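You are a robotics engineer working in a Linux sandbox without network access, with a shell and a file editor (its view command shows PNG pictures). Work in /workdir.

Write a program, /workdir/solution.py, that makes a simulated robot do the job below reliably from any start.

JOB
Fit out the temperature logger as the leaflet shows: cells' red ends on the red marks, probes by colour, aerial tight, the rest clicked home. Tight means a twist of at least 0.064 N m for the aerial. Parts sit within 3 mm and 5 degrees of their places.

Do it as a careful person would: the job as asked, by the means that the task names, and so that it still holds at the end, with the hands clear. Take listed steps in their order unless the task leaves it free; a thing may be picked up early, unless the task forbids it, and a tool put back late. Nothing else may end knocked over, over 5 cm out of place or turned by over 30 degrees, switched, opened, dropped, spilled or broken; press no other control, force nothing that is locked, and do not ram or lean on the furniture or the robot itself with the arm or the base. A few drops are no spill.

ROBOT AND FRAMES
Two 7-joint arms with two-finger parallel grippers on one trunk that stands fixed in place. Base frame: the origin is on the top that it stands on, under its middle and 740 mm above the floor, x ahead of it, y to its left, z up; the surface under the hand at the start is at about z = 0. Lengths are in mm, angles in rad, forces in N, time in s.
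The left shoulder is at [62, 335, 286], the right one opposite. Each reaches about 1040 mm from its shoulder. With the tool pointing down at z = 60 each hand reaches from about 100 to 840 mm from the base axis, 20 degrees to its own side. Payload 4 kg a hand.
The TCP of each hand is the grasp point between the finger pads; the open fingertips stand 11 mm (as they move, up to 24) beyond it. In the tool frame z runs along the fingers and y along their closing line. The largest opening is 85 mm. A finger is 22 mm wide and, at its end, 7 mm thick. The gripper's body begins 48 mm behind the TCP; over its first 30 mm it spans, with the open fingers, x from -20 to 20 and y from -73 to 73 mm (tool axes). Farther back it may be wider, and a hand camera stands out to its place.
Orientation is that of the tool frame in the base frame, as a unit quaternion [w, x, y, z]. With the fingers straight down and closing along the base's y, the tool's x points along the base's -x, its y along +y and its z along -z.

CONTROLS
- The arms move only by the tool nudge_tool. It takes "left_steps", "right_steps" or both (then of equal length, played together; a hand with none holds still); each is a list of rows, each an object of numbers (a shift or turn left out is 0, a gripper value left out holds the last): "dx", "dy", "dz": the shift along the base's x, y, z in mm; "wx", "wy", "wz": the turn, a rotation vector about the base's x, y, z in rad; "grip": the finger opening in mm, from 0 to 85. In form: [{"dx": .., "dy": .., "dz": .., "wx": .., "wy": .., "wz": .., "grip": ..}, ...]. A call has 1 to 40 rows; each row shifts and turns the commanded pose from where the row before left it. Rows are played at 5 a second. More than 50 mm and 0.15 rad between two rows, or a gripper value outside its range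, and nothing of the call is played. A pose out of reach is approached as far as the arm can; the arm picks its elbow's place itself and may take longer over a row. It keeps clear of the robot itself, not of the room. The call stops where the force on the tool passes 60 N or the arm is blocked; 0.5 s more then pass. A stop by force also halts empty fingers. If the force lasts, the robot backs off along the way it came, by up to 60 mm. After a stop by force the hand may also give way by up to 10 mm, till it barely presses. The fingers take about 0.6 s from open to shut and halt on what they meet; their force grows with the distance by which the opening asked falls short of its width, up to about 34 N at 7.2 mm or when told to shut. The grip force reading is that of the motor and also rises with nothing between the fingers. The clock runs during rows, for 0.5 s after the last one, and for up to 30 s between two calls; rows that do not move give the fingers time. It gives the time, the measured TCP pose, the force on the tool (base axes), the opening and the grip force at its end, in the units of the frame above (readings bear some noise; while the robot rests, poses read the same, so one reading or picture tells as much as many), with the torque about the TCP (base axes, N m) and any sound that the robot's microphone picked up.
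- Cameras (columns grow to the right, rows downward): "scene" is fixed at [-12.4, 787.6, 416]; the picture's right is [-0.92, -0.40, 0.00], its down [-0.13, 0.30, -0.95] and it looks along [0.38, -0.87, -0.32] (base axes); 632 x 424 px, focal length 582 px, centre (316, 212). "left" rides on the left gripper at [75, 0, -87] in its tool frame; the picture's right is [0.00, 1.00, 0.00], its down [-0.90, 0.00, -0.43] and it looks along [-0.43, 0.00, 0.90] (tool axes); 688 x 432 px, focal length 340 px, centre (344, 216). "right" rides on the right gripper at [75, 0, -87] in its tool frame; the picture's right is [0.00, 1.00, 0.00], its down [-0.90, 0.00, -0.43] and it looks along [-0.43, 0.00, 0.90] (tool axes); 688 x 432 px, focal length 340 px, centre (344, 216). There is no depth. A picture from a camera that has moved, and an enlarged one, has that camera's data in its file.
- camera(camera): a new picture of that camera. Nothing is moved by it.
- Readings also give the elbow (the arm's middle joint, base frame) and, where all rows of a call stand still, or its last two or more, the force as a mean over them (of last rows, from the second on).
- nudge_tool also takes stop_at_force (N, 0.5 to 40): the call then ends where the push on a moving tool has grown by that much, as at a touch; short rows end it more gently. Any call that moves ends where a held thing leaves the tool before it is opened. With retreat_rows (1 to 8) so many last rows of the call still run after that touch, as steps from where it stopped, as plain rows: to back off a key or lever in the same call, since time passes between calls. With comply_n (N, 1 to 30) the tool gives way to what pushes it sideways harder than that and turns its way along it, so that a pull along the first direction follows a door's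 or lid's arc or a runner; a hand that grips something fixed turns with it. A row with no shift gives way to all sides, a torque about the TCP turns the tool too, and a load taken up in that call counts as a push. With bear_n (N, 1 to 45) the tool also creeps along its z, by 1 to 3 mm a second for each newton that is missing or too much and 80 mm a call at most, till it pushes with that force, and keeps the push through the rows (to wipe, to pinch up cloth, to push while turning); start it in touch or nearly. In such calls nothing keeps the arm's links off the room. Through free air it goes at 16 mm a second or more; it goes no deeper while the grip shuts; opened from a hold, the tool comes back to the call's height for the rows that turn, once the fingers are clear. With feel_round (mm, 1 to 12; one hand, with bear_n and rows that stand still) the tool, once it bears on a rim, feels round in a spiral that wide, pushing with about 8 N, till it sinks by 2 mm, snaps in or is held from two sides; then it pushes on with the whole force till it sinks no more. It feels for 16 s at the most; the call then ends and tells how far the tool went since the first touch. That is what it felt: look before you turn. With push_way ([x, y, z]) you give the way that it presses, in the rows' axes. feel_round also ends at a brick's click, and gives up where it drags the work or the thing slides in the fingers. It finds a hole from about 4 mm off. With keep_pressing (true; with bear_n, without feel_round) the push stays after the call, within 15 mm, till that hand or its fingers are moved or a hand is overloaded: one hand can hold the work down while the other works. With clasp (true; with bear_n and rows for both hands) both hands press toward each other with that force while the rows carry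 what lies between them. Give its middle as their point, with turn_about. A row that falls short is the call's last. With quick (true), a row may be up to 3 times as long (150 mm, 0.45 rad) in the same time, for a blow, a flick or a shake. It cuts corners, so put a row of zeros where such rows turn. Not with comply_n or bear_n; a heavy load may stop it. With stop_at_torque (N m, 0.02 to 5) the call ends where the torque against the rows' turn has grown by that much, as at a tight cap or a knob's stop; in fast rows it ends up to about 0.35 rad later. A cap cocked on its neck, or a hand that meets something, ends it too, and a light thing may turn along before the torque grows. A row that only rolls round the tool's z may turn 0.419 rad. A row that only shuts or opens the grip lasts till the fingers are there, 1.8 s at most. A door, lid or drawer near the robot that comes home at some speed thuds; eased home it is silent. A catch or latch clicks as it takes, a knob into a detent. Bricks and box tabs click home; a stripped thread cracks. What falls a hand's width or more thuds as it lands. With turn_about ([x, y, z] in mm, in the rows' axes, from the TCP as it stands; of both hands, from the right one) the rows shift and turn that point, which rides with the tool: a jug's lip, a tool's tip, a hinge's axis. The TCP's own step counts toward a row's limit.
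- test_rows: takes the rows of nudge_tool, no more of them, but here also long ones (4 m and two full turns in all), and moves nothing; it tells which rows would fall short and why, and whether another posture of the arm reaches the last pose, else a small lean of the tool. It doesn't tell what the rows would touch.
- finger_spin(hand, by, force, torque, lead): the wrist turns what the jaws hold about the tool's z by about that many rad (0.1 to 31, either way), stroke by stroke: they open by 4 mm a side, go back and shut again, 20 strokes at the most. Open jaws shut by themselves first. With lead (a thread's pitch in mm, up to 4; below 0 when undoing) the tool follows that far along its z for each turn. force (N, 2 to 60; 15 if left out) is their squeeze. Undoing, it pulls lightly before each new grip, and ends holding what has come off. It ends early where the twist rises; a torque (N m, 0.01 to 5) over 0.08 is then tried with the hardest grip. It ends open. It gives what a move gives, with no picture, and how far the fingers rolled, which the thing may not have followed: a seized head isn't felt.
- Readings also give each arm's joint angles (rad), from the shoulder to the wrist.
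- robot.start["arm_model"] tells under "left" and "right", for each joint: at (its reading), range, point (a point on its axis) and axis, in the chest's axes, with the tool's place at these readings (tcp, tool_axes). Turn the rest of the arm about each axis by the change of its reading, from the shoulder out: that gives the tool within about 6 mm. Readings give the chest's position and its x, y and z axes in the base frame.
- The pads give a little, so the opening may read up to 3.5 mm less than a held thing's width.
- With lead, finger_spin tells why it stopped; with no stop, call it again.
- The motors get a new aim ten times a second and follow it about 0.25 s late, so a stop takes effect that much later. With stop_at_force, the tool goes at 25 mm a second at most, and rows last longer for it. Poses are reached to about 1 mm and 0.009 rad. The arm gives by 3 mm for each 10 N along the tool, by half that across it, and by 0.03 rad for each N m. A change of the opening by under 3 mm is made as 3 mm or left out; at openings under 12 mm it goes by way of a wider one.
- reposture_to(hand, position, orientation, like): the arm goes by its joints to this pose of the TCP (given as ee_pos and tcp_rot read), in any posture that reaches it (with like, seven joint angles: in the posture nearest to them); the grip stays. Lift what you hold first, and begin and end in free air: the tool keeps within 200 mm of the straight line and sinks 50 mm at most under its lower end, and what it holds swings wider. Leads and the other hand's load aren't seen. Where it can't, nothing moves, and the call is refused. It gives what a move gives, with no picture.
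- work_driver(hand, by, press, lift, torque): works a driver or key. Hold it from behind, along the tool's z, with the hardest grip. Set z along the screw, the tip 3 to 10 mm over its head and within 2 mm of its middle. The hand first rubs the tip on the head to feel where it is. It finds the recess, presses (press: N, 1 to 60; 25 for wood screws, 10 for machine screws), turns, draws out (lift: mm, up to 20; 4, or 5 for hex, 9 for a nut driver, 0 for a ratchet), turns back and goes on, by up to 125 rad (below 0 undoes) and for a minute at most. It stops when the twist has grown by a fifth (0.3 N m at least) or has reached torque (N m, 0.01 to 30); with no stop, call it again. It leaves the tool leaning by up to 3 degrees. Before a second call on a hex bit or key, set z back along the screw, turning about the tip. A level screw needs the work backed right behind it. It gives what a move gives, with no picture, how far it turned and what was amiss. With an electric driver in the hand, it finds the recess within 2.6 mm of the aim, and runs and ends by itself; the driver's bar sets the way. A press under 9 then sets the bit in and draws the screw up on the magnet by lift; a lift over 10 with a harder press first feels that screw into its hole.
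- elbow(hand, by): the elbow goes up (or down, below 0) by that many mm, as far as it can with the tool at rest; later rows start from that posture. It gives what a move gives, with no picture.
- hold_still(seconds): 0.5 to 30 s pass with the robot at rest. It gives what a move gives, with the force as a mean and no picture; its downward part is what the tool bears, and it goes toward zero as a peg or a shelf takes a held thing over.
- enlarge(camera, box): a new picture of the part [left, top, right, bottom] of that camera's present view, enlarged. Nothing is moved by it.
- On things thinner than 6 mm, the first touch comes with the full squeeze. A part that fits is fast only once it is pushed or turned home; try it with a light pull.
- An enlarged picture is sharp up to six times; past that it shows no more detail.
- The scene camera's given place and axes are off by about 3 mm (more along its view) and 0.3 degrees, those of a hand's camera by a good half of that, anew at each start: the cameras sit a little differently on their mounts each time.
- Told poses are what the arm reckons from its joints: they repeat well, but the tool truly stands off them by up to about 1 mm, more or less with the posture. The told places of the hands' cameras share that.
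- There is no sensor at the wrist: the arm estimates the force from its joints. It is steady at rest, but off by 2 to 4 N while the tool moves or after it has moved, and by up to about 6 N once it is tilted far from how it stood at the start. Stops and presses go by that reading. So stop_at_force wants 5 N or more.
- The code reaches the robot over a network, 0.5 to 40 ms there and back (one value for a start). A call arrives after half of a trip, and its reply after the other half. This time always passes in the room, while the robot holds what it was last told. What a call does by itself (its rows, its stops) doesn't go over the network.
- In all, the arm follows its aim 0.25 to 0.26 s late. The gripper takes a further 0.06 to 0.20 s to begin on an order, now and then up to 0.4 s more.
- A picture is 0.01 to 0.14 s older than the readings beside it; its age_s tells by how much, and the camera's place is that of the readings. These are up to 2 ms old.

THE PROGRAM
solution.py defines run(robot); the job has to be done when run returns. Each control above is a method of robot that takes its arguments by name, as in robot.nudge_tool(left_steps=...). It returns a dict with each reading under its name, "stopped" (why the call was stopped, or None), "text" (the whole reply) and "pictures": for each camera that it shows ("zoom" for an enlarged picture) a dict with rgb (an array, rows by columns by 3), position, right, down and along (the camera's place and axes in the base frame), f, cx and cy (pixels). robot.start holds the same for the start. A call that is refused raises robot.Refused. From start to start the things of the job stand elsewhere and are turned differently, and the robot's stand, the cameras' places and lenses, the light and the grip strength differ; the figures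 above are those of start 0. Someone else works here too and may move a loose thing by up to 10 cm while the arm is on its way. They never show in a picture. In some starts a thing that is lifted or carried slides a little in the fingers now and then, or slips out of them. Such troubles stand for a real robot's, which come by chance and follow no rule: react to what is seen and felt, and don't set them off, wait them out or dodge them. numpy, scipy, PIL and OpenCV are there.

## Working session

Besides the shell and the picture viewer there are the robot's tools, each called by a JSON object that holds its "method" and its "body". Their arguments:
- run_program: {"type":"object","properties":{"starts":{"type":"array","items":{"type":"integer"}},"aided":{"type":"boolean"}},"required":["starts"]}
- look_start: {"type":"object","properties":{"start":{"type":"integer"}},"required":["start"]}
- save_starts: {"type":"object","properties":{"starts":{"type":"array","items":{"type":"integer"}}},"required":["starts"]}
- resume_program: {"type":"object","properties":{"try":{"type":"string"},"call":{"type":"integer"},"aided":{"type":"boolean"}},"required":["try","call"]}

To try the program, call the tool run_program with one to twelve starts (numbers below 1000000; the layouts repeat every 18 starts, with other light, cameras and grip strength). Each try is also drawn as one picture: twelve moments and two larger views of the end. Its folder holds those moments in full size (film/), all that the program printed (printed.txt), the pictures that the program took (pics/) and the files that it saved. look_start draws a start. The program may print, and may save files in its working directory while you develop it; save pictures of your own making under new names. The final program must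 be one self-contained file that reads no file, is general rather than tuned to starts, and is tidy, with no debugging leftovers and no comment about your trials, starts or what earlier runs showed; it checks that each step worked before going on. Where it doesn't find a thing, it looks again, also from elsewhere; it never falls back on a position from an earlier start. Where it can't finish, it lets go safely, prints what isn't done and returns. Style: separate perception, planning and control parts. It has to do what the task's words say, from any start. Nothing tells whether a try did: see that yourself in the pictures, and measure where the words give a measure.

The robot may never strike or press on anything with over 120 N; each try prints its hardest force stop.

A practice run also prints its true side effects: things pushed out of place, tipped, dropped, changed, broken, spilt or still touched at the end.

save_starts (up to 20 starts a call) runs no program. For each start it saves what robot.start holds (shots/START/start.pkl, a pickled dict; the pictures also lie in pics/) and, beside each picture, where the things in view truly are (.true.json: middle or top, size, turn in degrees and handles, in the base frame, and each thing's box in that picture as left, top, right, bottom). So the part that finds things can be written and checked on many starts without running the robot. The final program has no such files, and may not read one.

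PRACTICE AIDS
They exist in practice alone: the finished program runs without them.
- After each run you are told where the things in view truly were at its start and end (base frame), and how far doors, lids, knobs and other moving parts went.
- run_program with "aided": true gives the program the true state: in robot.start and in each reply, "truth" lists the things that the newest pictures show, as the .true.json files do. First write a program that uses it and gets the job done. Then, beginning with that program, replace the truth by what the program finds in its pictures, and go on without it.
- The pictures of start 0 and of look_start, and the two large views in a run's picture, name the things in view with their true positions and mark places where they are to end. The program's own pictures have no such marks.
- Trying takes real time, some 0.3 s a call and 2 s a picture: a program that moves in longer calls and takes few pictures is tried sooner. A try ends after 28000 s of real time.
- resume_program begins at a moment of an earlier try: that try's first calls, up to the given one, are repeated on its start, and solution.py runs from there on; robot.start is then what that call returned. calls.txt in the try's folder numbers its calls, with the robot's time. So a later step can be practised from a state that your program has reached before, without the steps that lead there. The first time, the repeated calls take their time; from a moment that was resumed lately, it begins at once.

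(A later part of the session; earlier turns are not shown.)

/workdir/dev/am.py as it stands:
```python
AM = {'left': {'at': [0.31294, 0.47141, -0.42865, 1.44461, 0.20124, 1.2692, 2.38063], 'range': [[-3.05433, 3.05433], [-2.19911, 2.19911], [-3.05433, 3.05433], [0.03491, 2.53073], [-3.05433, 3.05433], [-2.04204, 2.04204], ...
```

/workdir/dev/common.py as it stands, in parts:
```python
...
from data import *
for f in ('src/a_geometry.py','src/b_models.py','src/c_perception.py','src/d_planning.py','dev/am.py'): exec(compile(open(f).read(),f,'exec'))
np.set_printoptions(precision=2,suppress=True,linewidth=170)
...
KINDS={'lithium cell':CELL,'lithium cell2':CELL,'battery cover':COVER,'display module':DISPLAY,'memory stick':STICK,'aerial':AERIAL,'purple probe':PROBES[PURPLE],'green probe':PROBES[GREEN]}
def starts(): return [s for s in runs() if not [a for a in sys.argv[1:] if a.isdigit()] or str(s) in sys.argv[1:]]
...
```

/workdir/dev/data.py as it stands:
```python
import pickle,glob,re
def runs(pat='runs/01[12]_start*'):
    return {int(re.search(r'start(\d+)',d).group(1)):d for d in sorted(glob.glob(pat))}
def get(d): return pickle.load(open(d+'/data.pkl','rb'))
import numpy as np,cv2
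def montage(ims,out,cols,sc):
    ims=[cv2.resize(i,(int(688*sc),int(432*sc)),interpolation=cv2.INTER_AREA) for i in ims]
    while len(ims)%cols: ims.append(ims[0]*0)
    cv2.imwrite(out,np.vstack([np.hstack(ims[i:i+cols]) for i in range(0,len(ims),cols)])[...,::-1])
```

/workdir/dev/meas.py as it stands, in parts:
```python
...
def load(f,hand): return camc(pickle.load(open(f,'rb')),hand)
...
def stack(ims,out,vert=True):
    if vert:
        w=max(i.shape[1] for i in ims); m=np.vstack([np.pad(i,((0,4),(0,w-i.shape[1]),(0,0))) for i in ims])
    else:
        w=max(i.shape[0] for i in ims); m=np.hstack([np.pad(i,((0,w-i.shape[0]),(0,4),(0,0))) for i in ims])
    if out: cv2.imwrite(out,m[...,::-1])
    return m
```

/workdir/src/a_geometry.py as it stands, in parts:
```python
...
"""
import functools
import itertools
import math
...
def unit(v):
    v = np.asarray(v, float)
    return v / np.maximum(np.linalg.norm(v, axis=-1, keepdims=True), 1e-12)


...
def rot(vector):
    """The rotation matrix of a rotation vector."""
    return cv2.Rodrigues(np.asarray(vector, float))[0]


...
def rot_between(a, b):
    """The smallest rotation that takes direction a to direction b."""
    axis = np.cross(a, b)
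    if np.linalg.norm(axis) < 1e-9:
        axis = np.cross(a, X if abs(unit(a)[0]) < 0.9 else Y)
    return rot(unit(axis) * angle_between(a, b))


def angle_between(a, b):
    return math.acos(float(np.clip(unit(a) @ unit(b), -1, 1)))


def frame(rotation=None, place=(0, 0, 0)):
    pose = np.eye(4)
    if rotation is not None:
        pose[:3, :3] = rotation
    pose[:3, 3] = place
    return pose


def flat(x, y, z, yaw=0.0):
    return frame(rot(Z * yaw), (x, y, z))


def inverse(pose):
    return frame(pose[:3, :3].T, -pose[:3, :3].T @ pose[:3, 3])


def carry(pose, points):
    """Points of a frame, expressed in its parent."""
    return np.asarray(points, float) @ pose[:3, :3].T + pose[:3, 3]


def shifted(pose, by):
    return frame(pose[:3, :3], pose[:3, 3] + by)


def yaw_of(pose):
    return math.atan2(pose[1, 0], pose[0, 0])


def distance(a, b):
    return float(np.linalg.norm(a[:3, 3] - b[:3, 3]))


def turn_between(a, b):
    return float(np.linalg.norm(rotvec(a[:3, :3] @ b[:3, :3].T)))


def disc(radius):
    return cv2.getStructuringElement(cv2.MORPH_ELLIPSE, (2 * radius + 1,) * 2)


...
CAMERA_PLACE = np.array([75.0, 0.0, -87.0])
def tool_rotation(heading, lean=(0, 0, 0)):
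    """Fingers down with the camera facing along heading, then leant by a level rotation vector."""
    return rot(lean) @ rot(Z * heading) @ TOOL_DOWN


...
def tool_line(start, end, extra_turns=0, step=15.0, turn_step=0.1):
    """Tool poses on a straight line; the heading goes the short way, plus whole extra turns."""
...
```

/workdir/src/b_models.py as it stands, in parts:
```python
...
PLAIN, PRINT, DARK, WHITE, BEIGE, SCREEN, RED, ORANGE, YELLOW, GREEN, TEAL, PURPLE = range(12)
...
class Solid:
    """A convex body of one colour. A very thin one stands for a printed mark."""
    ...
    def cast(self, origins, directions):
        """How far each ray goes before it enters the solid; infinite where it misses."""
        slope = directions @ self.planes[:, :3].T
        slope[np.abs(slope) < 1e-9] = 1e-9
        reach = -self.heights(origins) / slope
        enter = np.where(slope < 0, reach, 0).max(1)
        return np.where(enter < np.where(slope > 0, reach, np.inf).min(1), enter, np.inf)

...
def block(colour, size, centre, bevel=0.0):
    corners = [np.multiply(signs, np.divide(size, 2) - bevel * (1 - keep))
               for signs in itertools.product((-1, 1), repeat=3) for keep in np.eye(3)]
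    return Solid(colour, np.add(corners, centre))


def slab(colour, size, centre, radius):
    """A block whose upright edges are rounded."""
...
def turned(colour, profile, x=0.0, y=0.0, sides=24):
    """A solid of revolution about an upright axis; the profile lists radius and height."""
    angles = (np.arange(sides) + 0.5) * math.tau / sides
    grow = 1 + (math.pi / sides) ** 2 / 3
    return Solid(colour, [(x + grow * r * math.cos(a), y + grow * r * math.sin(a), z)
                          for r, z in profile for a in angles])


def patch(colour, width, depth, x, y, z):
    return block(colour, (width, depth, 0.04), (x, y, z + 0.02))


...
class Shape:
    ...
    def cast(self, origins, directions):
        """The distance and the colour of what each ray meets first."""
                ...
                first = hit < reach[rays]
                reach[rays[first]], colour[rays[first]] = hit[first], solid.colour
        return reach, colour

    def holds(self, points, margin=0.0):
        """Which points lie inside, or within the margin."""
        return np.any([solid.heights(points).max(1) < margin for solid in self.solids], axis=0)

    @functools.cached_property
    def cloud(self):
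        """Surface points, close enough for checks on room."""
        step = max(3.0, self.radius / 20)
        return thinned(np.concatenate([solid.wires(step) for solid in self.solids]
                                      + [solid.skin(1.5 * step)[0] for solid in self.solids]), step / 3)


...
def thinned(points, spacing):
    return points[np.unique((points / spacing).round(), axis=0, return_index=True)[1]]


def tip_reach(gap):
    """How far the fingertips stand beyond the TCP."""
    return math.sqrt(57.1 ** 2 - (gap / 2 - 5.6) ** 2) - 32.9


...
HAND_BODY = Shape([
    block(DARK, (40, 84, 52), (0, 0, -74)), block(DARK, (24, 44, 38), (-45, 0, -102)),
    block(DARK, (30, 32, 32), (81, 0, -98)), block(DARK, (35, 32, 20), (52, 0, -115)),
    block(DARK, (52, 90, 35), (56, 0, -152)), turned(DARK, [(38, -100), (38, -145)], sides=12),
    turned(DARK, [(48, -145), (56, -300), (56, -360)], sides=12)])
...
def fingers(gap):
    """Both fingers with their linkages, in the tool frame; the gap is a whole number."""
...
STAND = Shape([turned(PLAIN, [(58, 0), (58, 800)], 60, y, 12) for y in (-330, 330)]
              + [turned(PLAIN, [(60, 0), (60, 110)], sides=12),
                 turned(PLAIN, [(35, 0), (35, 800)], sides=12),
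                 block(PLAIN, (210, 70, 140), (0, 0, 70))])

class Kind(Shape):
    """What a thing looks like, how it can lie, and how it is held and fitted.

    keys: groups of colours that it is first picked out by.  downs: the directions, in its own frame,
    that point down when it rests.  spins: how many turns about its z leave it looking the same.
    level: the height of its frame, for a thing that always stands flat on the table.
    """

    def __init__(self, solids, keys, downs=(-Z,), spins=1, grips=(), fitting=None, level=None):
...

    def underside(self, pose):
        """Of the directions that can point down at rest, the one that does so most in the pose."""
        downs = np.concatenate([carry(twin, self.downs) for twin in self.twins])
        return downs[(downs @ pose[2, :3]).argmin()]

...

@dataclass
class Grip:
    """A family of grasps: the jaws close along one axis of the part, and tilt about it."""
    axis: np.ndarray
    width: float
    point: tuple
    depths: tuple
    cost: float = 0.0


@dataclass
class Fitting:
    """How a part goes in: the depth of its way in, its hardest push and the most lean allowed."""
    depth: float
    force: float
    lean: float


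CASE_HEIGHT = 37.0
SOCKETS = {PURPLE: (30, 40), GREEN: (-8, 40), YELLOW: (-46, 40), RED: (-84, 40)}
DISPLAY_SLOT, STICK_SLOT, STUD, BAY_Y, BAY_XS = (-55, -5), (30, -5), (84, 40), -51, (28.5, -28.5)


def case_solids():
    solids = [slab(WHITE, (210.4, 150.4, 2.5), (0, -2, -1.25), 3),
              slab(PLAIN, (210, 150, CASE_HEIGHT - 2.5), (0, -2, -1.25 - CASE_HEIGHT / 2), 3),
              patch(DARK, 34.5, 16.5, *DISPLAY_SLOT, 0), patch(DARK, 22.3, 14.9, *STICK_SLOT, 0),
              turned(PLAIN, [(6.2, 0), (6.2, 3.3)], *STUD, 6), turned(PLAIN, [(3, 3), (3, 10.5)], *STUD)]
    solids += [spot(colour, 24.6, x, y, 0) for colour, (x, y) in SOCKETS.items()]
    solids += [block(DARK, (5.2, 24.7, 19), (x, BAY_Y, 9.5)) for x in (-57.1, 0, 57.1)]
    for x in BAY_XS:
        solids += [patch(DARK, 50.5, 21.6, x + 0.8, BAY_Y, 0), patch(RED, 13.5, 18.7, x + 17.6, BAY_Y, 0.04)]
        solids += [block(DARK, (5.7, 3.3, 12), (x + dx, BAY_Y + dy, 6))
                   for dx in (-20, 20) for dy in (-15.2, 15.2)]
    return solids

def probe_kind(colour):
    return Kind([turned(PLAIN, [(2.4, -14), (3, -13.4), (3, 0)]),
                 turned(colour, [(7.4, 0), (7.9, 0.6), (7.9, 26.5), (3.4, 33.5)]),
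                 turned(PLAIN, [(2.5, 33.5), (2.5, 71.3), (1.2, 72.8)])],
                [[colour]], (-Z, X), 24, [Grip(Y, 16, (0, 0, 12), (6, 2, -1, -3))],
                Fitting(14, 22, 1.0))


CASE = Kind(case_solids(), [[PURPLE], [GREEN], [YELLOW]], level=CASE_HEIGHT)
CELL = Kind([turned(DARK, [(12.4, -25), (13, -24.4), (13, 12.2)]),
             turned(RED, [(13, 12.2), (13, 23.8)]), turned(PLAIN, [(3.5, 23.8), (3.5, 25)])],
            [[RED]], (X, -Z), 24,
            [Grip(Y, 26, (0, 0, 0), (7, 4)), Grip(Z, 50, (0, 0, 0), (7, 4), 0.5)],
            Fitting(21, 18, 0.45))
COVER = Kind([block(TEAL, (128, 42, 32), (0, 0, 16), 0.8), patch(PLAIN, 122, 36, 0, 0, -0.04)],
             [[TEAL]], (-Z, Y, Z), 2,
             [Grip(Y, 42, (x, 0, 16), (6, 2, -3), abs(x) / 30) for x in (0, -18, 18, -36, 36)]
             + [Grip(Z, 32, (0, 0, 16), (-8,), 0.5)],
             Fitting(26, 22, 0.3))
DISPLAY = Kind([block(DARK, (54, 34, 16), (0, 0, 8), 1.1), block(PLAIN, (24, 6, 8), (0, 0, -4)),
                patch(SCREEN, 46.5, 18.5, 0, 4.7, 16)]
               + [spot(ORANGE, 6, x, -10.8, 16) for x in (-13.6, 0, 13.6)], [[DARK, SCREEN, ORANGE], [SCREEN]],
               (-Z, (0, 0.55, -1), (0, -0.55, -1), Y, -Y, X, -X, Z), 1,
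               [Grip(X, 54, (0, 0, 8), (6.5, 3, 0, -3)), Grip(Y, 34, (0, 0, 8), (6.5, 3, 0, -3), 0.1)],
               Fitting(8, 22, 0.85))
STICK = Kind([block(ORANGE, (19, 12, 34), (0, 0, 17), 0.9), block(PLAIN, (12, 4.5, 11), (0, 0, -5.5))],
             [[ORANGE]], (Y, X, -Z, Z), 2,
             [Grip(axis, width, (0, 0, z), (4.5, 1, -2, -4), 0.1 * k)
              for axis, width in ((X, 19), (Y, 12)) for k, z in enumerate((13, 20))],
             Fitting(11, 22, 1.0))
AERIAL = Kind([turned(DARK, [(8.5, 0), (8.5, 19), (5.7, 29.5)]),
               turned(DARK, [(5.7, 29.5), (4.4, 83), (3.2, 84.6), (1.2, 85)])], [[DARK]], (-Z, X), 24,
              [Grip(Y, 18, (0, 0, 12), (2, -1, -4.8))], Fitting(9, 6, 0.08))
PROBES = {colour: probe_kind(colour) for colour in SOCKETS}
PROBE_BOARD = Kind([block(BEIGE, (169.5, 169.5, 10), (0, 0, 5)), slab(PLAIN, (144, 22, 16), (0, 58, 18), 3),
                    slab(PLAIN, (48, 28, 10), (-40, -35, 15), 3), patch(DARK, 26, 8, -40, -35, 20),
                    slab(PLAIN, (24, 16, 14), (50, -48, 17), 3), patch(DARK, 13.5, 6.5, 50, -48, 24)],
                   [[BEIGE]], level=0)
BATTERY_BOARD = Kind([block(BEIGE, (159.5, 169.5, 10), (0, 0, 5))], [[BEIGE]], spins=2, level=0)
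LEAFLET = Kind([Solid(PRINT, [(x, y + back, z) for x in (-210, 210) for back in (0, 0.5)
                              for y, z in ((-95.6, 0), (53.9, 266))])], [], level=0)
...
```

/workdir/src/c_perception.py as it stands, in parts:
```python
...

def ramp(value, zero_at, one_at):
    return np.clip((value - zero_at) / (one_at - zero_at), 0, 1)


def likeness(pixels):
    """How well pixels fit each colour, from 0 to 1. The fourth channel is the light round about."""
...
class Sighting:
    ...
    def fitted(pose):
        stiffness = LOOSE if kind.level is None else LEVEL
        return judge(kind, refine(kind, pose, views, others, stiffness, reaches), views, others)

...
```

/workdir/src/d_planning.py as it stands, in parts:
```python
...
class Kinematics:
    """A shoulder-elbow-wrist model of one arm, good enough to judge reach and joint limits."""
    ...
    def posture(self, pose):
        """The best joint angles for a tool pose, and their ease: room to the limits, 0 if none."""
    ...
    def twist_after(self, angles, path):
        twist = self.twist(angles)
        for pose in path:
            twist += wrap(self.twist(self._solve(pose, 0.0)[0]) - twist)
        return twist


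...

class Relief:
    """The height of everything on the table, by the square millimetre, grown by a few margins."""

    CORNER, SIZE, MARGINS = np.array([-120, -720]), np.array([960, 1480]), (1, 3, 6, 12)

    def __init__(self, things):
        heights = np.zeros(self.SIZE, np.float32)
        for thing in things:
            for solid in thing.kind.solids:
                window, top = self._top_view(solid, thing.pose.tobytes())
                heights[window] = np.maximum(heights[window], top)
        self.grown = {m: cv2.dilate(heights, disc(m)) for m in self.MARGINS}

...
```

```bash
cd /workdir && sed -n 52p runs/005_start0/printed.txt | cut -c1-900; grep -n -A14 "goal \[377.54" runs/009_start0/printed.txt | cut -c1-600; grep -h "reach\|would" runs/006_start0/printed.txt runs/007_start0/printed.txt | cut -c1-400 | head -5; sed -n 1,34p runs/009_start0/printed.txt | cut -c1-150
```

```text
{'stopped': None, 'text': 'left hand would fall short: row 2, 5 (row 2: joint 6, 7 at its end (1 is at the shoulder); short by 1.0 mm and 0.122 rad; no clear posture reaches the last pose from here)', 'left hand would fall short': 'row 2, 5 (row 2: joint 6, 7 at its end (1 is at the shoulder); short by 1.0 mm and 0.122 rad; no clear posture reaches the last pose from here)', 'truth': [{'name': 'logger case', 'centre': [352.0, 6.0, 29.0], 'size': [214.0, 154.0, 57.0], 'yaw': -100.0, 'tilt': 0, 'foot_top_z': [0.0, 57.0]}, {'name': 'lithium cell', 'centre': [343.0, 308.0, 23.0], 'size': [50.0, 26.0, 26.0], 'yaw': -3.0, 'tilt': 0, 'foot_top_z': [10.0, 36.0]}, {'name': 'lithium cell', 'centre': [263.0, 113.0, 13.0], 'size': [50.0, 26.0, 26.0], 'yaw': 163.0, 'tilt': 12, 'foot_top_z': [-2.0, 29.0]}, {'name': 'battery cover', 'centre': [440.0, 303.0, 28.0], 'size': [128.0, 42.0, 32.0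], 'yaw': -1
233:goal [377.54 -83.54  79.7 ]
234-   EXTRA {'stops so far': '4, the hardest at 76 N'}
235-  touch [377.6 -83.6  85.9] F [0.9, 0.7, 2.0] T [-0.04, 0.07, -0.04] t 393.1 stopped in row 13 (right hand): the forc
236-   EXTRA {'stops so far': '4, the hardest at 76 N', 'fingers rolled': 17.279, 'strokes': 6}
237-  spin [377.8 -84.   84.3] F [1.1, 1.2, 1.0] T [-0.14, 0.27, -0.09] t 455.9 
238- None ght_gripper_force: 0.1
239-right_joint angles: [1.293, 0.717, 0.967, 1.981, -0.778, 0.885, -3.035]
240-right_elbow: [145.0, -61.9, 598.8]
241-chest position: [-0.1, -0.0, 285.8]
242-chest axes: [[1.0, 0.0, 0.0], [0.0, 1.0, 0.0], [0.0, 0.0, 1.0]]
243-stops so far: 4, the hardest at 76 N
244-fingers rolled: 17.279
245-strokes: 6
246-   EXTRA {'stops so far': '4, the hardest at 76 N', 'fingers rolled': 1.239, 'strokes': 3}
247-  spin [377.8 -84.5  84.1] F [0.2, 1.8, -0.6] T [-0.03, 0.04, -0.14] t 478.4 the twist at the wrist rose to the torqu
every row is in reach
every row is in reach
  grip 0 25.5 34.0
goal [297.64 -12.99  65.9 ]
  touch [298.2 -13.6  73.8] F [-1.2, 1.1, -1.1] T [-0.15, -0.29, 0.16] t 39.6 stopped in row 14 (left hand): the force
  push0 [298.2 -13.6  73.8] F [-1.6, 1.5, 1.5] T [-0.13, -0.29, 0.18] t 40.7 
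  push1 [298.2 -13.6  73.7] F [-1.9, 2.1, 3.6] T [-0.12, -0.27, 0.19] t 41.9 
  push2 [298.  -13.7  71.7] F [-1.8, 1.6, 4.8] T [-0.05, -0.24, 0.16] t 43.0 
  push3 [298.2 -13.5  71.1] F [-1.8, 2.0, 5.0] T [-0.1, -0.21, 0.16] t 44.1 
  push4 [298.1 -13.7  69.4] F [-1.7, 1.1, 5.0] T [0.0, -0.12, 0.19] t 45.3 
  push5 [298.3 -13.7  67.9] F [-0.7, 0.5, 4.6] T [0.08, -0.03, 0.22] t 46.4 
   EXTRA {'heard': 'snap'}
  push6 [298.2 -13.7  66.9] F [-0.6, 0.3, 5.2] T [0.09, -0.01, 0.2] t 47.5 
  push7 [298.2 -13.5  66.1] F [-0.9, 1.1, 7.4] T [0.06, 0.03, 0.2] t 48.7 
  push8 [298.2 -13.5  66.1] F [-1.1, 1.5, 8.7] T [0.05, 0.03, 0.2] t 49.8 
  push9 [298.2 -13.5  66.1] F [-1.9, 2.5, 13.0] T [0.08, 0.04, 0.2] t 50.9 
  push10 [298.2 -13.5  66.1] F [-2.2, 3.0, 15.3] T [0.1, 0.05, 0.21] t 52.1 
  push11 [298.2 -13.5  66. ] F [-2.9, 4.1, 19.7] T [0.11, 0.05, 0.24] t 53.2 
  push12 [298.2 -13.6  66. ] F [-3.3, 4.5, 21.8] T [0.16, 0.06, 0.22] t 54.4 
  push13 [298.2 -13.6  65.9] F [-3.5, 5.0, 23.9] T [0.17, 0.1, 0.19] t 55.5 
  push14 [298.3 -14.1  64.6] F [-4.0, 5.8, 25.8] T [0.08, 0.12, 0.2] t 56.6 
  relax [298.3 -14.   64.6] F [-0.6, 0.7, 8.3] T [0.03, 0.04, 0.21] t 57.5 
  grip 36 36.3 0.1
  SHORT left [296.7 -12.4 142. ] [297.64 -12.99 145.9 ] 0.0023386285794907975 None [0.887, 0.459, -0.103, 1.855, 0.058, 0.831, 0.73]
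[([299.0, -13.0, 49.0], -100.0, 0), ([263.0, 113.0, 13.0], 163.0, 12)] [297.64 -12.99  49.2 ]
  grip 0 25.9 34.0
goal [307.61  43.13  65.9 ]
  touch [308.4  44.3  73.8] F [0.2, 3.0, -2.0] T [0.02, -0.27, 0.05] t 84.8 stopped in row 13 (left hand): the force
  push0 [308.5  44.3  73.8] F [0.3, 3.5, -0.3] T [-0.02, -0.19, 0.08] t 85.9 
  push1 [308.5  44.3  73.1] F [0.1, 4.6, 3.2] T [-0.09, -0.14, 0.07] t 87.0 
  push2 [308.5  44.3  72.7] F [-0.4, 4.6, 4.4] T [-0.03, -0.16, 0.06] t 88.2 
  push3 [308.6  44.2  72. ] F [-0.9, 5.1, 6.0] T [-0.09, -0.2, 0.08] t 89.3 
  push4 [308.4  44.3  69.8] F [-1.2, 4.7, 4.7] T [-0.16, -0.23, 0.09] t 90.5 
  push5 [308.6  44.2  68.4] F [-0.5, 4.4, 4.9] T [-0.07, -0.11, 0.1] t 91.6 
  push6 [308.6  44.3  67.2] F [-1.0, 3.5, 5.4] T [0.03, -0.14, 0.03] t 92.7 
   EXTRA {'heard': 'snap'}
```

```bash
cd /workdir && cp -r src src_bak1 && python - <<'EOF'
import re
p='src/b_models.py'; s=open(p).read()
a=s.index('class Kind(Shape):'); b=s.index('    def underside(self, pose):')
s=s[:a]+'''@dataclass
class Handling:
    """How a part is held and fitted.

    grips: the axes along which the jaws can close on it, each with its width there.
    parks: the directions that may point down when it is laid on the bare table, the best first.
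    depth: how far over its seat it can first meet the case.  force: the push that takes it home.
    lean: the most that the hand may lean while it is fitted.
    """
    grips: tuple
    parks: tuple
    depth: float
    force: float
    lean: float


class Kind(Shape):
    """What a thing looks like and how it can lie.

    keys: groups of colours that it is first picked out by.  proof: the support that a sighting needs.
    downs: the directions, in its own frame, that point down when it rests.
    spins: how many turns about its z leave it looking the same.
    level: the height of its frame, for a thing that always stands flat on the table.
    """

    def __init__(self, solids, keys, proof, downs=(-Z,), spins=1, handling=None, level=None):
        super().__init__(solids)
        self.keys, self.proof, self.handling, self.level = keys, proof, handling, level
        self.downs = unit(downs)
        self.rests = [rot_between(down, -Z) for down in self.downs]
        self.twins = np.array([flat(0, 0, 0, k * math.tau / spins) for k in range(spins)])
        self.is_round = spins > 4

'''+s[b:]
a=s.index('@dataclass\nclass Grip:'); b=s.index('CASE_HEIGHT = 37.0')
s=s[:a]+s[b:]
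s=s.replace('''    @functools.cached_property
    def flecks(self):''','''    def settled(self, pose):
        """The pose with a round part's roll taken out, and made level if it is all but so."""
        if self.is_round:
            pose = pose @ flat(0, 0, 0, math.atan2(-pose[2, 1], -pose[2, 0]))
        down = pose[:3, :3] @ self.underside(pose)
        if angle_between(down, -Z) > 0.045:
            return pose
        return turned_about(pose, rot_between(down, -Z), self.centre)

    def nearest_twin(self, pose, like):
        """Of the poses that look the same as the first, the one turned least from the second."""
        relative = pose[:3, :3].T @ like[:3, :3]
        spin = math.atan2(relative[1, 0] - relative[0, 1], relative[0, 0] + relative[1, 1])
        step = 1e-6 if self.is_round else math.tau / len(self.twins)
        return pose @ flat(0, 0, 0, step * round(spin / step))

    @functools.cached_property
    def flecks(self):''')
a=s.index('def probe_kind(colour):')
s=s[:a]+'''def probe_kind(colour):
    return Kind([turned(PLAIN, [(2.4, -14), (3, -13.4), (3, 0)]),
                 turned(colour, [(7.4, 0), (7.9, 0.6), (7.9, 26.5), (3.4, 33.5)]),
                 turned(PLAIN, [(2.5, 33.5), (2.5, 71.3), (1.2, 72.8)])],
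                [[colour]], 0.33, (-Z, X), 24, Handling(((Y, 15.8),), (X,), 15, 22, 0.9))


CASE = Kind(case_solids(), [[PURPLE], [GREEN], [YELLOW]], 0.27, level=CASE_HEIGHT)
CELL = Kind([turned(DARK, [(12.4, -25), (13, -24.4), (13, 12.2)]),
             turned(RED, [(13, 12.2), (13, 23.8)]), turned(PLAIN, [(3.5, 23.8), (3.5, 25)])],
            [[RED]], 0.33, (X, -Z), 24, Handling(((Y, 26), (Z, 50)), (X,), 20, 16, 0.45))
COVER = Kind([block(TEAL, (128, 42, 32), (0, 0, 16), 0.8), patch(PLAIN, 122, 36, 0, 0, -0.04)],
             [[TEAL]], 0.33, (-Z, Y, Z), 2, Handling(((Y, 42), (Z, 32)), (-Z,), 26, 22, 0.3))
DISPLAY = Kind([block(DARK, (54, 34, 16), (0, 0, 8), 1.1), block(PLAIN, (24, 6, 8), (0, 0, -4)),
                patch(SCREEN, 46.5, 18.5, 0, 4.7, 16)]
               + [spot(ORANGE, 6, x, -10.8, 16) for x in (-13.6, 0, 13.6)],
               [[DARK, SCREEN, ORANGE], [SCREEN]], 0.4,
               (-Z, (0, 0.55, -1), (0, -0.55, -1), Y, -Y, X, -X, Z), 1,
               Handling(((X, 54), (Y, 34)), ((0, 0.55, -1), (0, -0.55, -1), Y, -Y), 9, 23, 0.7))
STICK = Kind([block(ORANGE, (19, 12, 34), (0, 0, 17), 0.9), block(PLAIN, (12, 4.5, 11), (0, 0, -5.5))],
             [[ORANGE]], 0.33, (Y, X, -Z, Z), 2, Handling(((X, 19), (Y, 12), (Z, 45)), (Y, X), 12, 20, 0.9))
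AERIAL = Kind([turned(DARK, [(8.5, 0), (8.5, 19), (5.7, 29.5)]),
               turned(DARK, [(5.7, 29.5), (4.4, 83), (3.2, 84.6), (1.2, 85)])],
              [[DARK]], 0.55, (-Z, X), 24, Handling(((Y, 17),), (-Z, X), 8, 6, 0.05))
PROBES = {colour: probe_kind(colour) for colour in SOCKETS}
PROBE_BOARD = Kind([block(BEIGE, (169.5, 169.5, 10), (0, 0, 5)), slab(PLAIN, (144, 22, 16), (0, 58, 18), 3),
                    slab(PLAIN, (48, 28, 10), (-40, -35, 15), 3), patch(DARK, 26, 8, -40, -35, 20),
                    slab(PLAIN, (24, 16, 14), (50, -48, 17), 3), patch(DARK, 13.5, 6.5, 50, -48, 24)],
                   [[BEIGE]], 0.3, level=0)
BATTERY_BOARD = Kind([block(BEIGE, (159.5, 169.5, 10), (0, 0, 5))], [[BEIGE]], 0.3, spins=2, level=0)
LEAFLET = Kind([Solid(PRINT, [(x, y + back, z) for x in (-210, 210) for back in (0, 0.5)
                              for y, z in ((-95.6, 0), (53.9, 266))])], [], 0.3, level=0)


@dataclass(eq=False)
class Thing:
    """One thing on the table; its pose is None while it isn't known.

    A part also has a seat, the pose that it is to end in, in the case's frame. It is fast once it
    has been pushed or screwed home, and fitted once it has been seen in its seat after that.
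    """
    name: str
    kind: Shape
    pose: np.ndarray = None
    seat: np.ndarray = None
    fast: bool = False
    fitted: bool = False

    @property
    def middle(self):
        return carry(self.pose, self.kind.centre)


def job_parts():
    """The parts in the leaflet's order."""
    cells = [Thing(f"{name} cell", CELL, seat=frame(rot(Y * math.pi / 2), (x, BAY_Y, 12)))
             for name, x in zip(("first", "second"), BAY_XS)]
    probes = [Thing(f"{name} probe", PROBES[colour], seat=flat(*SOCKETS[colour], -1))
              for name, colour in (("purple", PURPLE), ("green", GREEN), ("yellow", YELLOW), ("red", RED))]
    return [*cells, Thing("cover", COVER, seat=flat(0, BAY_Y, -1)),
            Thing("display", DISPLAY, seat=flat(*DISPLAY_SLOT, -1)),
            Thing("memory stick", STICK, seat=flat(*STICK_SLOT, -1)),
            Thing("aerial", AERIAL, seat=flat(*STUD, 2.5)), *probes]
'''
open(p,'w').write(s)
p='src/a_geometry.py'; s=open(p).read()
s=s.replace('''def yaw_of(pose):''','''def turned_about(pose, rotation, pivot):
    """The pose after a turn about a point of its own frame."""
    after = rotation @ pose[:3, :3]
    return frame(after, carry(pose, pivot) - after @ pivot)


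def yaw_of(pose):''')
s=s.replace('''def disc(radius):''','''def ramp(value, zero_at, one_at):
    return np.clip((value - zero_at) / (one_at - zero_at), 0, 1)


def disc(radius):''')
open(p,'w').write(s)
p='src/c_perception.py'; s=open(p).read()
s=s.replace('''def ramp(value, zero_at, one_at):
    return np.clip((value - zero_at) / (one_at - zero_at), 0, 1)


''','')
open(p,'w').write(s)
EOF
cat > /tmp/plan_tail.py <<'EOF'
class Relief:
    """The height of everything on the table, by the square millimetre, grown by a few margins."""

    CORNER, SIZE, MARGINS = np.array([-120, -720]), np.array([960, 1480]), (1, 3, 6, 12)

    def __init__(self, things):
        tenths = np.zeros(self.SIZE, np.int16)
        for thing in things:
            for solid in thing.kind.solids:
                window, top = self._top_view(solid, thing.pose.tobytes())
                tenths[window] = np.maximum(tenths[window], top)
        self.grown = {margin: cv2.dilate(tenths, disc(margin)) for margin in self.MARGINS}

    @classmethod
    @functools.lru_cache(maxsize=100)
    def _top_view(cls, solid, pose_bytes):
        pose = np.frombuffer(pose_bytes).reshape(4, 4)
        cells = cls._cells(carry(pose, solid.corners))
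        window = tuple(slice(low, high + 1) for low, high in zip(cells.min(0), cells.max(0)))
        x, y = np.mgrid[window] + cls.CORNER[:, None, None]
        origins = carry(inverse(pose), np.stack([x, y, np.full_like(x, 1000)], -1))
        drop = np.array([solid.cast(line, -pose[2:3, :3]) for line in origins])
        return window, (10 * np.maximum(1000 - drop, 0)).round().astype(np.int16)

    @classmethod
    def _cells(cls, points):
        return np.clip((points[..., :2] - cls.CORNER + 0.5).astype(np.int32), 0, cls.SIZE - 1)

    def room(self, points, margin):
        """How far a cloud could sink before one of its points comes within the margin of something."""
        cells = self._cells(points)
        return (points[..., 2] - self.grown[margin][cells[..., 0], cells[..., 1]] / 10).min(-1)

    def hides(self, target, eye):
        return self.room(np.linspace(target, eye, 80)[3:], 3) < 0

    def tips_cost(self, tips):
        """Zero for fingers with room all round, infinite for those that would touch something."""
        room = self.room(tips, 1)
        return (np.where(room < 0.8, math.inf, 0.3 * ramp(room, 3, 0.8))
                + 0.9 * (self.room(tips, 3) < 0.8) + 0.25 * (self.room(tips, 6) < 0.8))

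    def hand_cost(self, tool, gaps):
        body = carry(tool, HAND_BODY.cloud)
        if self.room(body, 6) < 5:
            return math.inf
        tips = carry(tool, np.concatenate([fingers(round(gap)).cloud for gap in gaps]))
        return float(self.tips_cost(tips)) + 0.4 * (self.room(body, 12) < 10)

    def free_spots(self, count):
        """Places on the bare table, well within reach, with the most room round them."""
        room = cv2.distanceTransform((self.grown[1] == 0).astype(np.uint8), cv2.DIST_L2, 3)
        places = np.mgrid[200:461:20, -460:461:20].reshape(2, -1).T
        room = room[tuple(self._cells(places).T)]
        worth = np.minimum(room, 110) - 0.1 * np.linalg.norm(places - (340, 0), axis=1)
        spots = []
        for place, space in zip(places[np.argsort(-worth)], room[np.argsort(-worth)]):
            if len(spots) < count and all(np.linalg.norm(place - spot) > 110 for spot, _ in spots):
                spots.append((place, space))
        return spots


class Planner:
    """Finds tool poses and ways for one arm."""

    FAR_SIDE = 410

    def __init__(self, side, model, chest):
        self.side, self.sign = side, 1 if side == "left" else -1
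        self.kinematics = Kinematics(model, chest)
        self.eases = {}
        self.shunned = []

    def station(self, x, y):
        """A pose high over the arm's own half, with the camera facing the middle."""
        return frame(tool_rotation(-self.sign * math.pi / 2), (x, self.sign * y, 380))

    def reach_cost(self, tool):
        """Zero for a tool pose within easy reach, infinite for one that is out of it."""
        key = (tool[:3] * (20, 20, 20, 0.1)).round().astype(int).tobytes()
        if key not in self.eases:
            self.eases[key] = self.kinematics.posture(tool)[1]
        across = -(self.sign * carry(tool, HAND_BODY.corners)[:, 1]).min()
        if self.eases[key] < 0.08 or across > self.FAR_SIDE:
            return math.inf
        failures = sum(distance(tool, pose) < 90 and turn_between(tool, pose) < 0.5 for pose in self.shunned)
        return 6 * max(0, 0.35 - self.eases[key]) + 0.003 * max(0, -self.sign * tool[1, 3]) + 2 * failures

    def windings(self, angles, start, end):
        """The whole extra turns that bring the wrist to the end pose within its limits."""
        goal = self.kinematics.twist(self.kinematics.posture(end)[0])
        twist = self.kinematics.twist_after(angles, tool_line(start, end, 0, 60, 0.4))
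        return round((twist - goal) / math.tau)

    def way(self, relief, angles, start, end, cloud):
        """Tool poses from over the start to over the end that keep the cloud clear, or None."""
        line = [start] + tool_line(start, end, self.windings(angles, start, end), 30, 0.13)
        best, best_cost = None, math.inf
        for bow in (0, 70, 140):
            path = [shifted(pose, X * bow * math.sin(math.pi * share))
                    for pose, share in zip(line, np.linspace(0, 1, len(line)))]
            floor = max(pose[2, 3] + 15 - relief.room(carry(pose, cloud), 12) for pose in path)
            path = [shifted(pose, Z * max(0, floor - pose[2, 3])) for pose in path]
            ease = min(self.kinematics.posture(pose)[1] for pose in path[::-2])
            cost = floor + 0.3 * bow + 600 * max(0, 0.15 - ease)
            if ease > 0 and floor < 450 and cost < best_cost:
                best, best_cost = path, cost
            if ease > 0.15 and floor < 250:
                break
        return best

    def lookouts(self, relief, start, target, height, tried=()):
        """Three tool poses whose camera sees the target from different sides, or None."""
        options = []
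        for heading in np.arange(12) * math.tau / 12:
            rotation = tool_rotation(heading)
            for rise in (0, 50, 110, 180):
                eyes = [target + (height + rise) * (rot(Z * heading) @ (-back, aside, 1))
                        for back, aside in ((0.12, -0.38), (0.65, 0), (0.12, 0.38))]
                poses = [frame(rotation, eye - rotation @ CAMERA_PLACE) for eye in eyes]
                cost = sum(relief.hand_cost(shifted(pose, -10 * Z), (85,)) for pose in poses)
                cost += sum(map(self.reach_cost, poses)) if math.isfinite(cost) else 0
                if math.isfinite(cost):
                    cost += rise / 80 + 0.2 * turn_between(start, poses[0])
                    cost += sum(2 * relief.hides(target, eye) for eye in eyes)
                    cost += sum(3 * max(0, 1.6 - turn_between(old, poses[0])) for old in tried)
                    options.append((cost, min(poses, poses[::-1], key=lambda way: distance(start, way[0]))))
                    break
        return min(options, key=lambda option: option[0], default=(None, None))[1]


def grasps_across(kind, axis, width):
    """Tool poses in a part's frame that close on it along one axis, with the cost and bearing of each."""
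    first = X if axis[2] else Z
    span = np.arange(-round(kind.radius), round(kind.radius) + 1)
    plane = (span[:, None, None] * first + span[:, None] * np.cross(axis, first)).reshape(-1, 3)
    faces = plane[np.all([kind.holds(kind.centre + plane + side * axis * width / 2, 0.12)
                          for side in (-1, 1)], axis=0)]
    middle, tip = kind.centre + faces.mean(0), tip_reach(width)
    faces, body = faces - faces.mean(0), kind.cloud - middle
    deepest = np.where(np.abs(body @ axis) > 6, 36, 46 + tip)
    for bearing in range(32):
        along = rot(axis * bearing * math.tau / 32) @ first
        across = np.cross(axis, along)
        u, v = faces @ across, faces @ along
        for aside in (a for a in (0, -4, 4, -8, 8, -14, 14, -24, 24, -40, 40) if abs(a) < u.max() + 3):
            limit = (body @ along + deepest)[np.abs(body @ across - aside) < 22].min()
            for depth in np.arange(min(limit, v.max() + 8), v.min() + 3, -1.3):
                share = ramp(depth - v, 1, 5) * ramp(np.abs(u - aside), 11, 8) + 1e-9
                centre = share @ faces / share.sum()
                firmness = share.max() * math.sqrt(share @ ((faces - centre) ** 2).sum(1) / share.sum())
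                for side in (-1, 1) if firmness > 0.6 else ():
                    tool = frame(np.transpose([side * across, side * axis, along]),
                                 middle + aside * across + (depth - tip) * along)
                    yield tool, 3 / (1 + firmness) + 0.025 * np.linalg.norm(centre), side * (bearing + 1)


@functools.cache
def grasps(kind):
    """All grasps of a kind of part as arrays: tool poses, costs, families and widths."""
    rows = [(tool, cost, 100 * number + bearing, width)
            for number, (axis, width) in enumerate(kind.handling.grips)
            for tool, cost, bearing in grasps_across(kind, axis, width)]
    return [np.array(column) for column in zip(*rows)]


def way_out(tool):
    """The most upward direction in which open fingers can leave a part."""
    return unit(Z - tool[2, 1] * tool[:3, 1])


@dataclass
class Hold:
    """A tool pose on a part, with the opening that the fingers have before and after."""
    tool: np.ndarray
    gap: float
    cost: float


class Holds:
    """The room that each grasp has on a part in one pose: first roughly for all, then on demand."""

    PLAYS = ((12, 0.0), (7, 0.3))

    def __init__(self, relief, kind, pose, most_lean=1.15, most_roll=0.55, lean_cost=0.5):
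        tools, _, _, self.widths = grasps(kind)
        self.relief, self.kind, self.pose = relief, kind, pose
        self.tools = (pose @ kind.twins)[:, None].astype(np.float32) @ tools.astype(np.float32)
        lean, roll = np.arccos(np.clip(-self.tools[..., 2, 2], -1, 1)), np.abs(self.tools[..., 2, 1])
        self.tilts = np.where((lean < most_lean) & (roll < math.sin(most_roll)),
                              lean_cost * lean ** 2 + roll ** 2, math.inf)
        self.bounds, self.known = self.tilts.copy(), {}
        for width in set(self.widths):
            corners = fingers(round(width + self.PLAYS[-1][0])).corners
            corners = thinned(corners[corners[:, 2] > -30], 8).astype(np.float32)
            for tools, bounds in zip(self.tools, self.bounds):
                some = np.isfinite(bounds) & (self.widths == width)
                bounds[some] += relief.tips_cost(
                    corners @ tools[some, :3, :3].transpose(0, 2, 1) + tools[some, None, :3, 3])

    def options(self, number):
        """The holds that have room for one of the grasps."""
        if number not in self.known:
            holds = [self._hold(twin, number) for twin in np.flatnonzero(np.isfinite(self.bounds[:, number]))]
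            self.known[number] = [hold for hold in holds if math.isfinite(hold.cost)]
        return self.known[number]

    def _hold(self, twin, number):
        tool, width = self.pose @ self.kind.twins[twin] @ grasps(self.kind)[0][number], self.widths[number]
        stops = [shifted(tool, way_out(tool) * back) for back in ((0, 10, 25) if abs(tool[2, 1]) > 0.06 else (0,))]
        cost, gap = min((extra + max(self.relief.hand_cost(stop, (width, width + play)) for stop in stops),
                         width + play) for play, extra in self.PLAYS)
        return Hold(tool, gap, cost + self.tilts[twin, number])


@dataclass
class Move:
    """One arm takes a part with one grasp, to its seat or to a place on the table."""
    side: str
    width: float
    pick: Hold
    put: Hold
    goal: np.ndarray
    cost: float


def best_move(planners, source, goal):
    """The cheapest move between two poses of a part, or None."""
    _, costs, families, widths = grasps(source.kind)
    bounds = costs + source.bounds.min(0) + goal.bounds.min(0)
    best, tries = None, collections.Counter()
    for number in np.argsort(bounds):
        if bounds[number] >= (best.cost - 0.05 if best else math.inf) or tries.total() > 120:
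            break
        if tries[families[number]] >= 5:
            continue
        tries[families[number]] += 1
        for planner in planners if source.options(number) and goal.options(number) else ():
            picks, puts = (sorted(((hold.cost + planner.reach_cost(hold.tool), hold)
                                   for hold in holds.options(number)), key=lambda pair: pair[0])[:8]
                           for holds in (source, goal))
            for (pick_cost, pick), (put_cost, put) in itertools.product(picks, puts):
                cost = costs[number] + pick_cost + put_cost + 0.02 * np.abs(pick.tool - put.tool)[:3, :3].sum()
                if cost < (best.cost if best else math.inf):
                    best = Move(planner.side, widths[number], pick, put, goal.pose, cost)
    return best


def parking_poses(relief, kind):
    """For each way of lying, the poses in which a part can be laid down on the bare table."""
    for down in kind.handling.parks:
        rest = frame(rot_between(down, -Z))
        centre, lowest = carry(rest, kind.centre), carry(rest, kind.corners)[:, 2].min()
        yaws = [0] if kind.is_round and down[2] else np.arange(8) * math.tau / 8
        yield [flat(*spot, -lowest, yaw) @ shifted(rest, -centre * (1, 1, 0))
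               for spot, room in relief.free_spots(5) if room > kind.radius + 12 for yaw in yaws]


def next_move(planners, relief, part, seat):
    """The move that takes a part to its seat or, failing that, to where it can be held better."""
    kind = part.kind
    source = Holds(relief, kind, part.pose)
    seated = Holds(relief, kind, seat, kind.handling.lean, 0.1, 1.5)
    direct = best_move(planners, source, seated)
    if direct and direct.cost < 3.5:
        return direct
    found, any_move = [(direct.cost - 2, direct)] if direct else [], None
    for poses in parking_poses(relief, kind):
        for pose in poses:
            parked = Holds(relief, kind, pose, most_roll=0.1)
            move = best_move(planners, source, parked)
            onward = move and best_move(planners, parked, seated)
            any_move = any_move or move
            if onward:
                found.append((onward.cost + 0.3 * move.cost + distance(pose, part.pose) / 2000, move))
            if len(found) > 5:
                break
        if found:
            return min(found, key=lambda pair: pair[0])[1]
    return any_move
EOF
python - <<'EOF'
p='/workdir/src/d_planning.py'; s=open(p).read()
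s=s[:s.index('\n\n\n\nclass Relief:')]+'\n\n'+open('/tmp/plan_tail.py').read()
open(p,'w').write(s)
p='/workdir/src/a_geometry.py'; s=open(p).read()
s=s.replace('import functools\n','import collections\nimport functools\n'); open(p,'w').write(s)
EOF
cat > dev/p1.py <<'EOF'
exec(open('dev/common.py').read())
for k in (CELL,COVER,DISPLAY,STICK,AERIAL,PROBES[RED]):
    t0=time.time(); g=grasps(k); print(len(g[0]),'%.1fs'%(time.time()-t0),g[1].min(),np.median(g[1]))
EOF
python dev/p1.py; ls dev/cache
```

```text
8630 0.4s 0.3809313534501603 0.8344332074006882
26462 4.3s 0.2605063045101759 1.470514747243408
20226 1.0s 0.275478100171375 0.7383259837305441
22528 0.9s 0.26195674286068893 0.678010357983696
3150 0.1s 0.45887351845972435 0.7609499940923464
4802 0.2s 0.351110710787077 0.7015793155443135
aerial.pkl
battery cover.pkl
cal18.pkl
cal19.pkl
cal20.pkl
cal21.pkl
cal22.pkl
cal23.pkl
cal24.pkl
cal25.pkl
cal26.pkl
cal27.pkl
cal28.pkl
cal29.pkl
cal30.pkl
cal31.pkl
cal32.pkl
cal33.pkl
cal34.pkl
cal35.pkl
display module.pkl
green probe.pkl
lithium cell.pkl
lithium cell2.pkl
memory stick.pkl
purple probe.pkl
```

```bash
cd /workdir && cat > dev/p2.py <<'EOF'
exec(open('dev/common.py').read())
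import json
POSES={n:pickle.load(open(f'dev/cache/{n}.pkl','rb')) for n in KINDS}
def layout(s):
    T=get(runs()[s])[1]
    fixed=[Thing('stand',STAND,np.eye(4))]
    t=T['logger case']; case=Thing('case',CASE,flat(*t['centre'][:2],CASE_HEIGHT,math.radians(t['yaw']))); fixed.append(case)
    for n,k in (('logger leaflet',LEAFLET),('probe board',PROBE_BOARD),('battery board',BATTERY_BOARD)):
        if n in T: fixed.append(Thing(n,k,flat(*T[n]['centre'][:2],0,math.radians(T[n]['yaw']))))
    parts=job_parts()
    for p,n in zip(parts,['lithium cell','lithium cell2','battery cover','display module','memory stick','aerial','purple probe','green probe','yellow probe','red probe']):
        if 'probe' in n: p.pose=flat(*T[n]['centre'][:2],26)
        elif n=='aerial': p.pose=flat(*T[n]['centre'][:2],10)
        elif s in POSES[n]:
            p.pose=p.kind.settled(POSES[n][s])
            if np.linalg.norm(p.middle-T[n]['centre'])>4: print('  (bad pose',n,')')
    return case,fixed,[p for p in parts if p.pose is not None]
planners=[Planner(h,AM[h],np.array([0,0,285.8])) for h in ('left','right')]
def lean(T): return math.degrees(angle_between(-Z,T[:3,2]))
def simulate(case,fixed,parts,only=None):
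    for p in parts:
        for k in range(4):
            seat=case.pose@p.seat
            if only and p.name not in only: p.pose=seat; break
            t0=time.time()
            m=next_move(planners,Relief(fixed+[q for q in parts if q is not p]),p,seat)
            if m is None: print('  ',p.name,'NO MOVE','%.1fs'%(time.time()-t0)); p.pose=seat; break
            G=inverse(p.pose)@m.pick.tool; tip=carry(G,Z*tip_reach(m.width))
            if m.cost>1.5 or m.goal is not seat or time.time()-t0>5 or len(sys.argv)==2:
                print('  ',p.name,m.side,'seat' if m.goal is seat else 'PARK %s'%m.goal[:3,3].round(),'w',m.width,'cost %.2f pick %.2f put %.2f'%(m.cost,m.pick.cost,m.put.cost),'lean %d %d'%(lean(m.pick.tool),lean(m.put.tool)),'tip',tip.round(1),'gaps',m.pick.gap,m.put.gap,'%.1fs'%(time.time()-t0))
            p.pose=m.goal
            if m.goal is seat: break
if __name__=='__main__':
  for s in starts():
    print(s,flush=True); simulate(*layout(s))
EOF
time python dev/p2.py 18; cat dev/par.sh
```

```text
18
   first cell left seat w 26 cost 0.82 pick 0.00 put 0.25 lean 0 0 tip [ 7.4  0.  -0.5] gaps 38 38 1.6s
   second cell left seat w 26 cost 0.72 pick 0.02 put 0.06 lean 11 11 tip [ 2.8 -0.  -1.1] gaps 38 38 0.6s
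   cover left seat w 42 cost 0.68 pick 0.01 put 0.25 lean 4 0 tip [0.  0.  5.1] gaps 54 54 4.3s
   display right seat w 54 cost 0.95 pick 0.13 put 0.00 lean 28 0 tip [ 0.  -0.   4.7] gaps 66 66 0.9s
   memory stick right PARK [212. 140.   6.] w 45 cost 1.31 pick 0.07 put 0.07 lean 0 0 tip [-4.   3.5 11.5] gaps 57 57 3.8s
   memory stick right seat w 19 cost 2.34 pick 0.48 put 0.52 lean 56 33 tip [ 0.  -5.5 10.8] gaps 31 31 0.2s
   aerial right seat w 17 cost 1.97 pick 0.00 put 0.00 lean 0 0 tip [ 0.   0.  14.9] gaps 29 29 0.3s
   purple probe right seat w 15.8 cost 0.52 pick 0.00 put 0.01 lean 0 0 tip [-0.  -0.   3.9] gaps 27.8 27.8 0.8s
   green probe right seat w 15.8 cost 0.54 pick 0.00 put 0.01 lean 0 0 tip [-0.  -0.   3.9] gaps 27.8 27.8 0.7s
   yellow probe right seat w 15.8 cost 0.83 pick 0.02 put 0.06 lean 11 11 tip [2.5 0.7 6.3] gaps 27.8 27.8 2.3s
   red probe right seat w 15.8 cost 0.78 pick 0.00 put 0.01 lean 0 0 tip [2.8 2.8 3.9] gaps 27.8 27.8 2.2s
#!/bin/bash
export OMP_NUM_THREADS=1 OPENBLAS_NUM_THREADS=1
python3 "$@" $(seq 18 26) > /tmp/o1 2>&1 & python3 "$@" $(seq 27 35) > /tmp/o2 2>&1; wait; cat /tmp/o1 /tmp/o2
real	0m18.150s
user	0m18.859s
sys	0m0.200s
```

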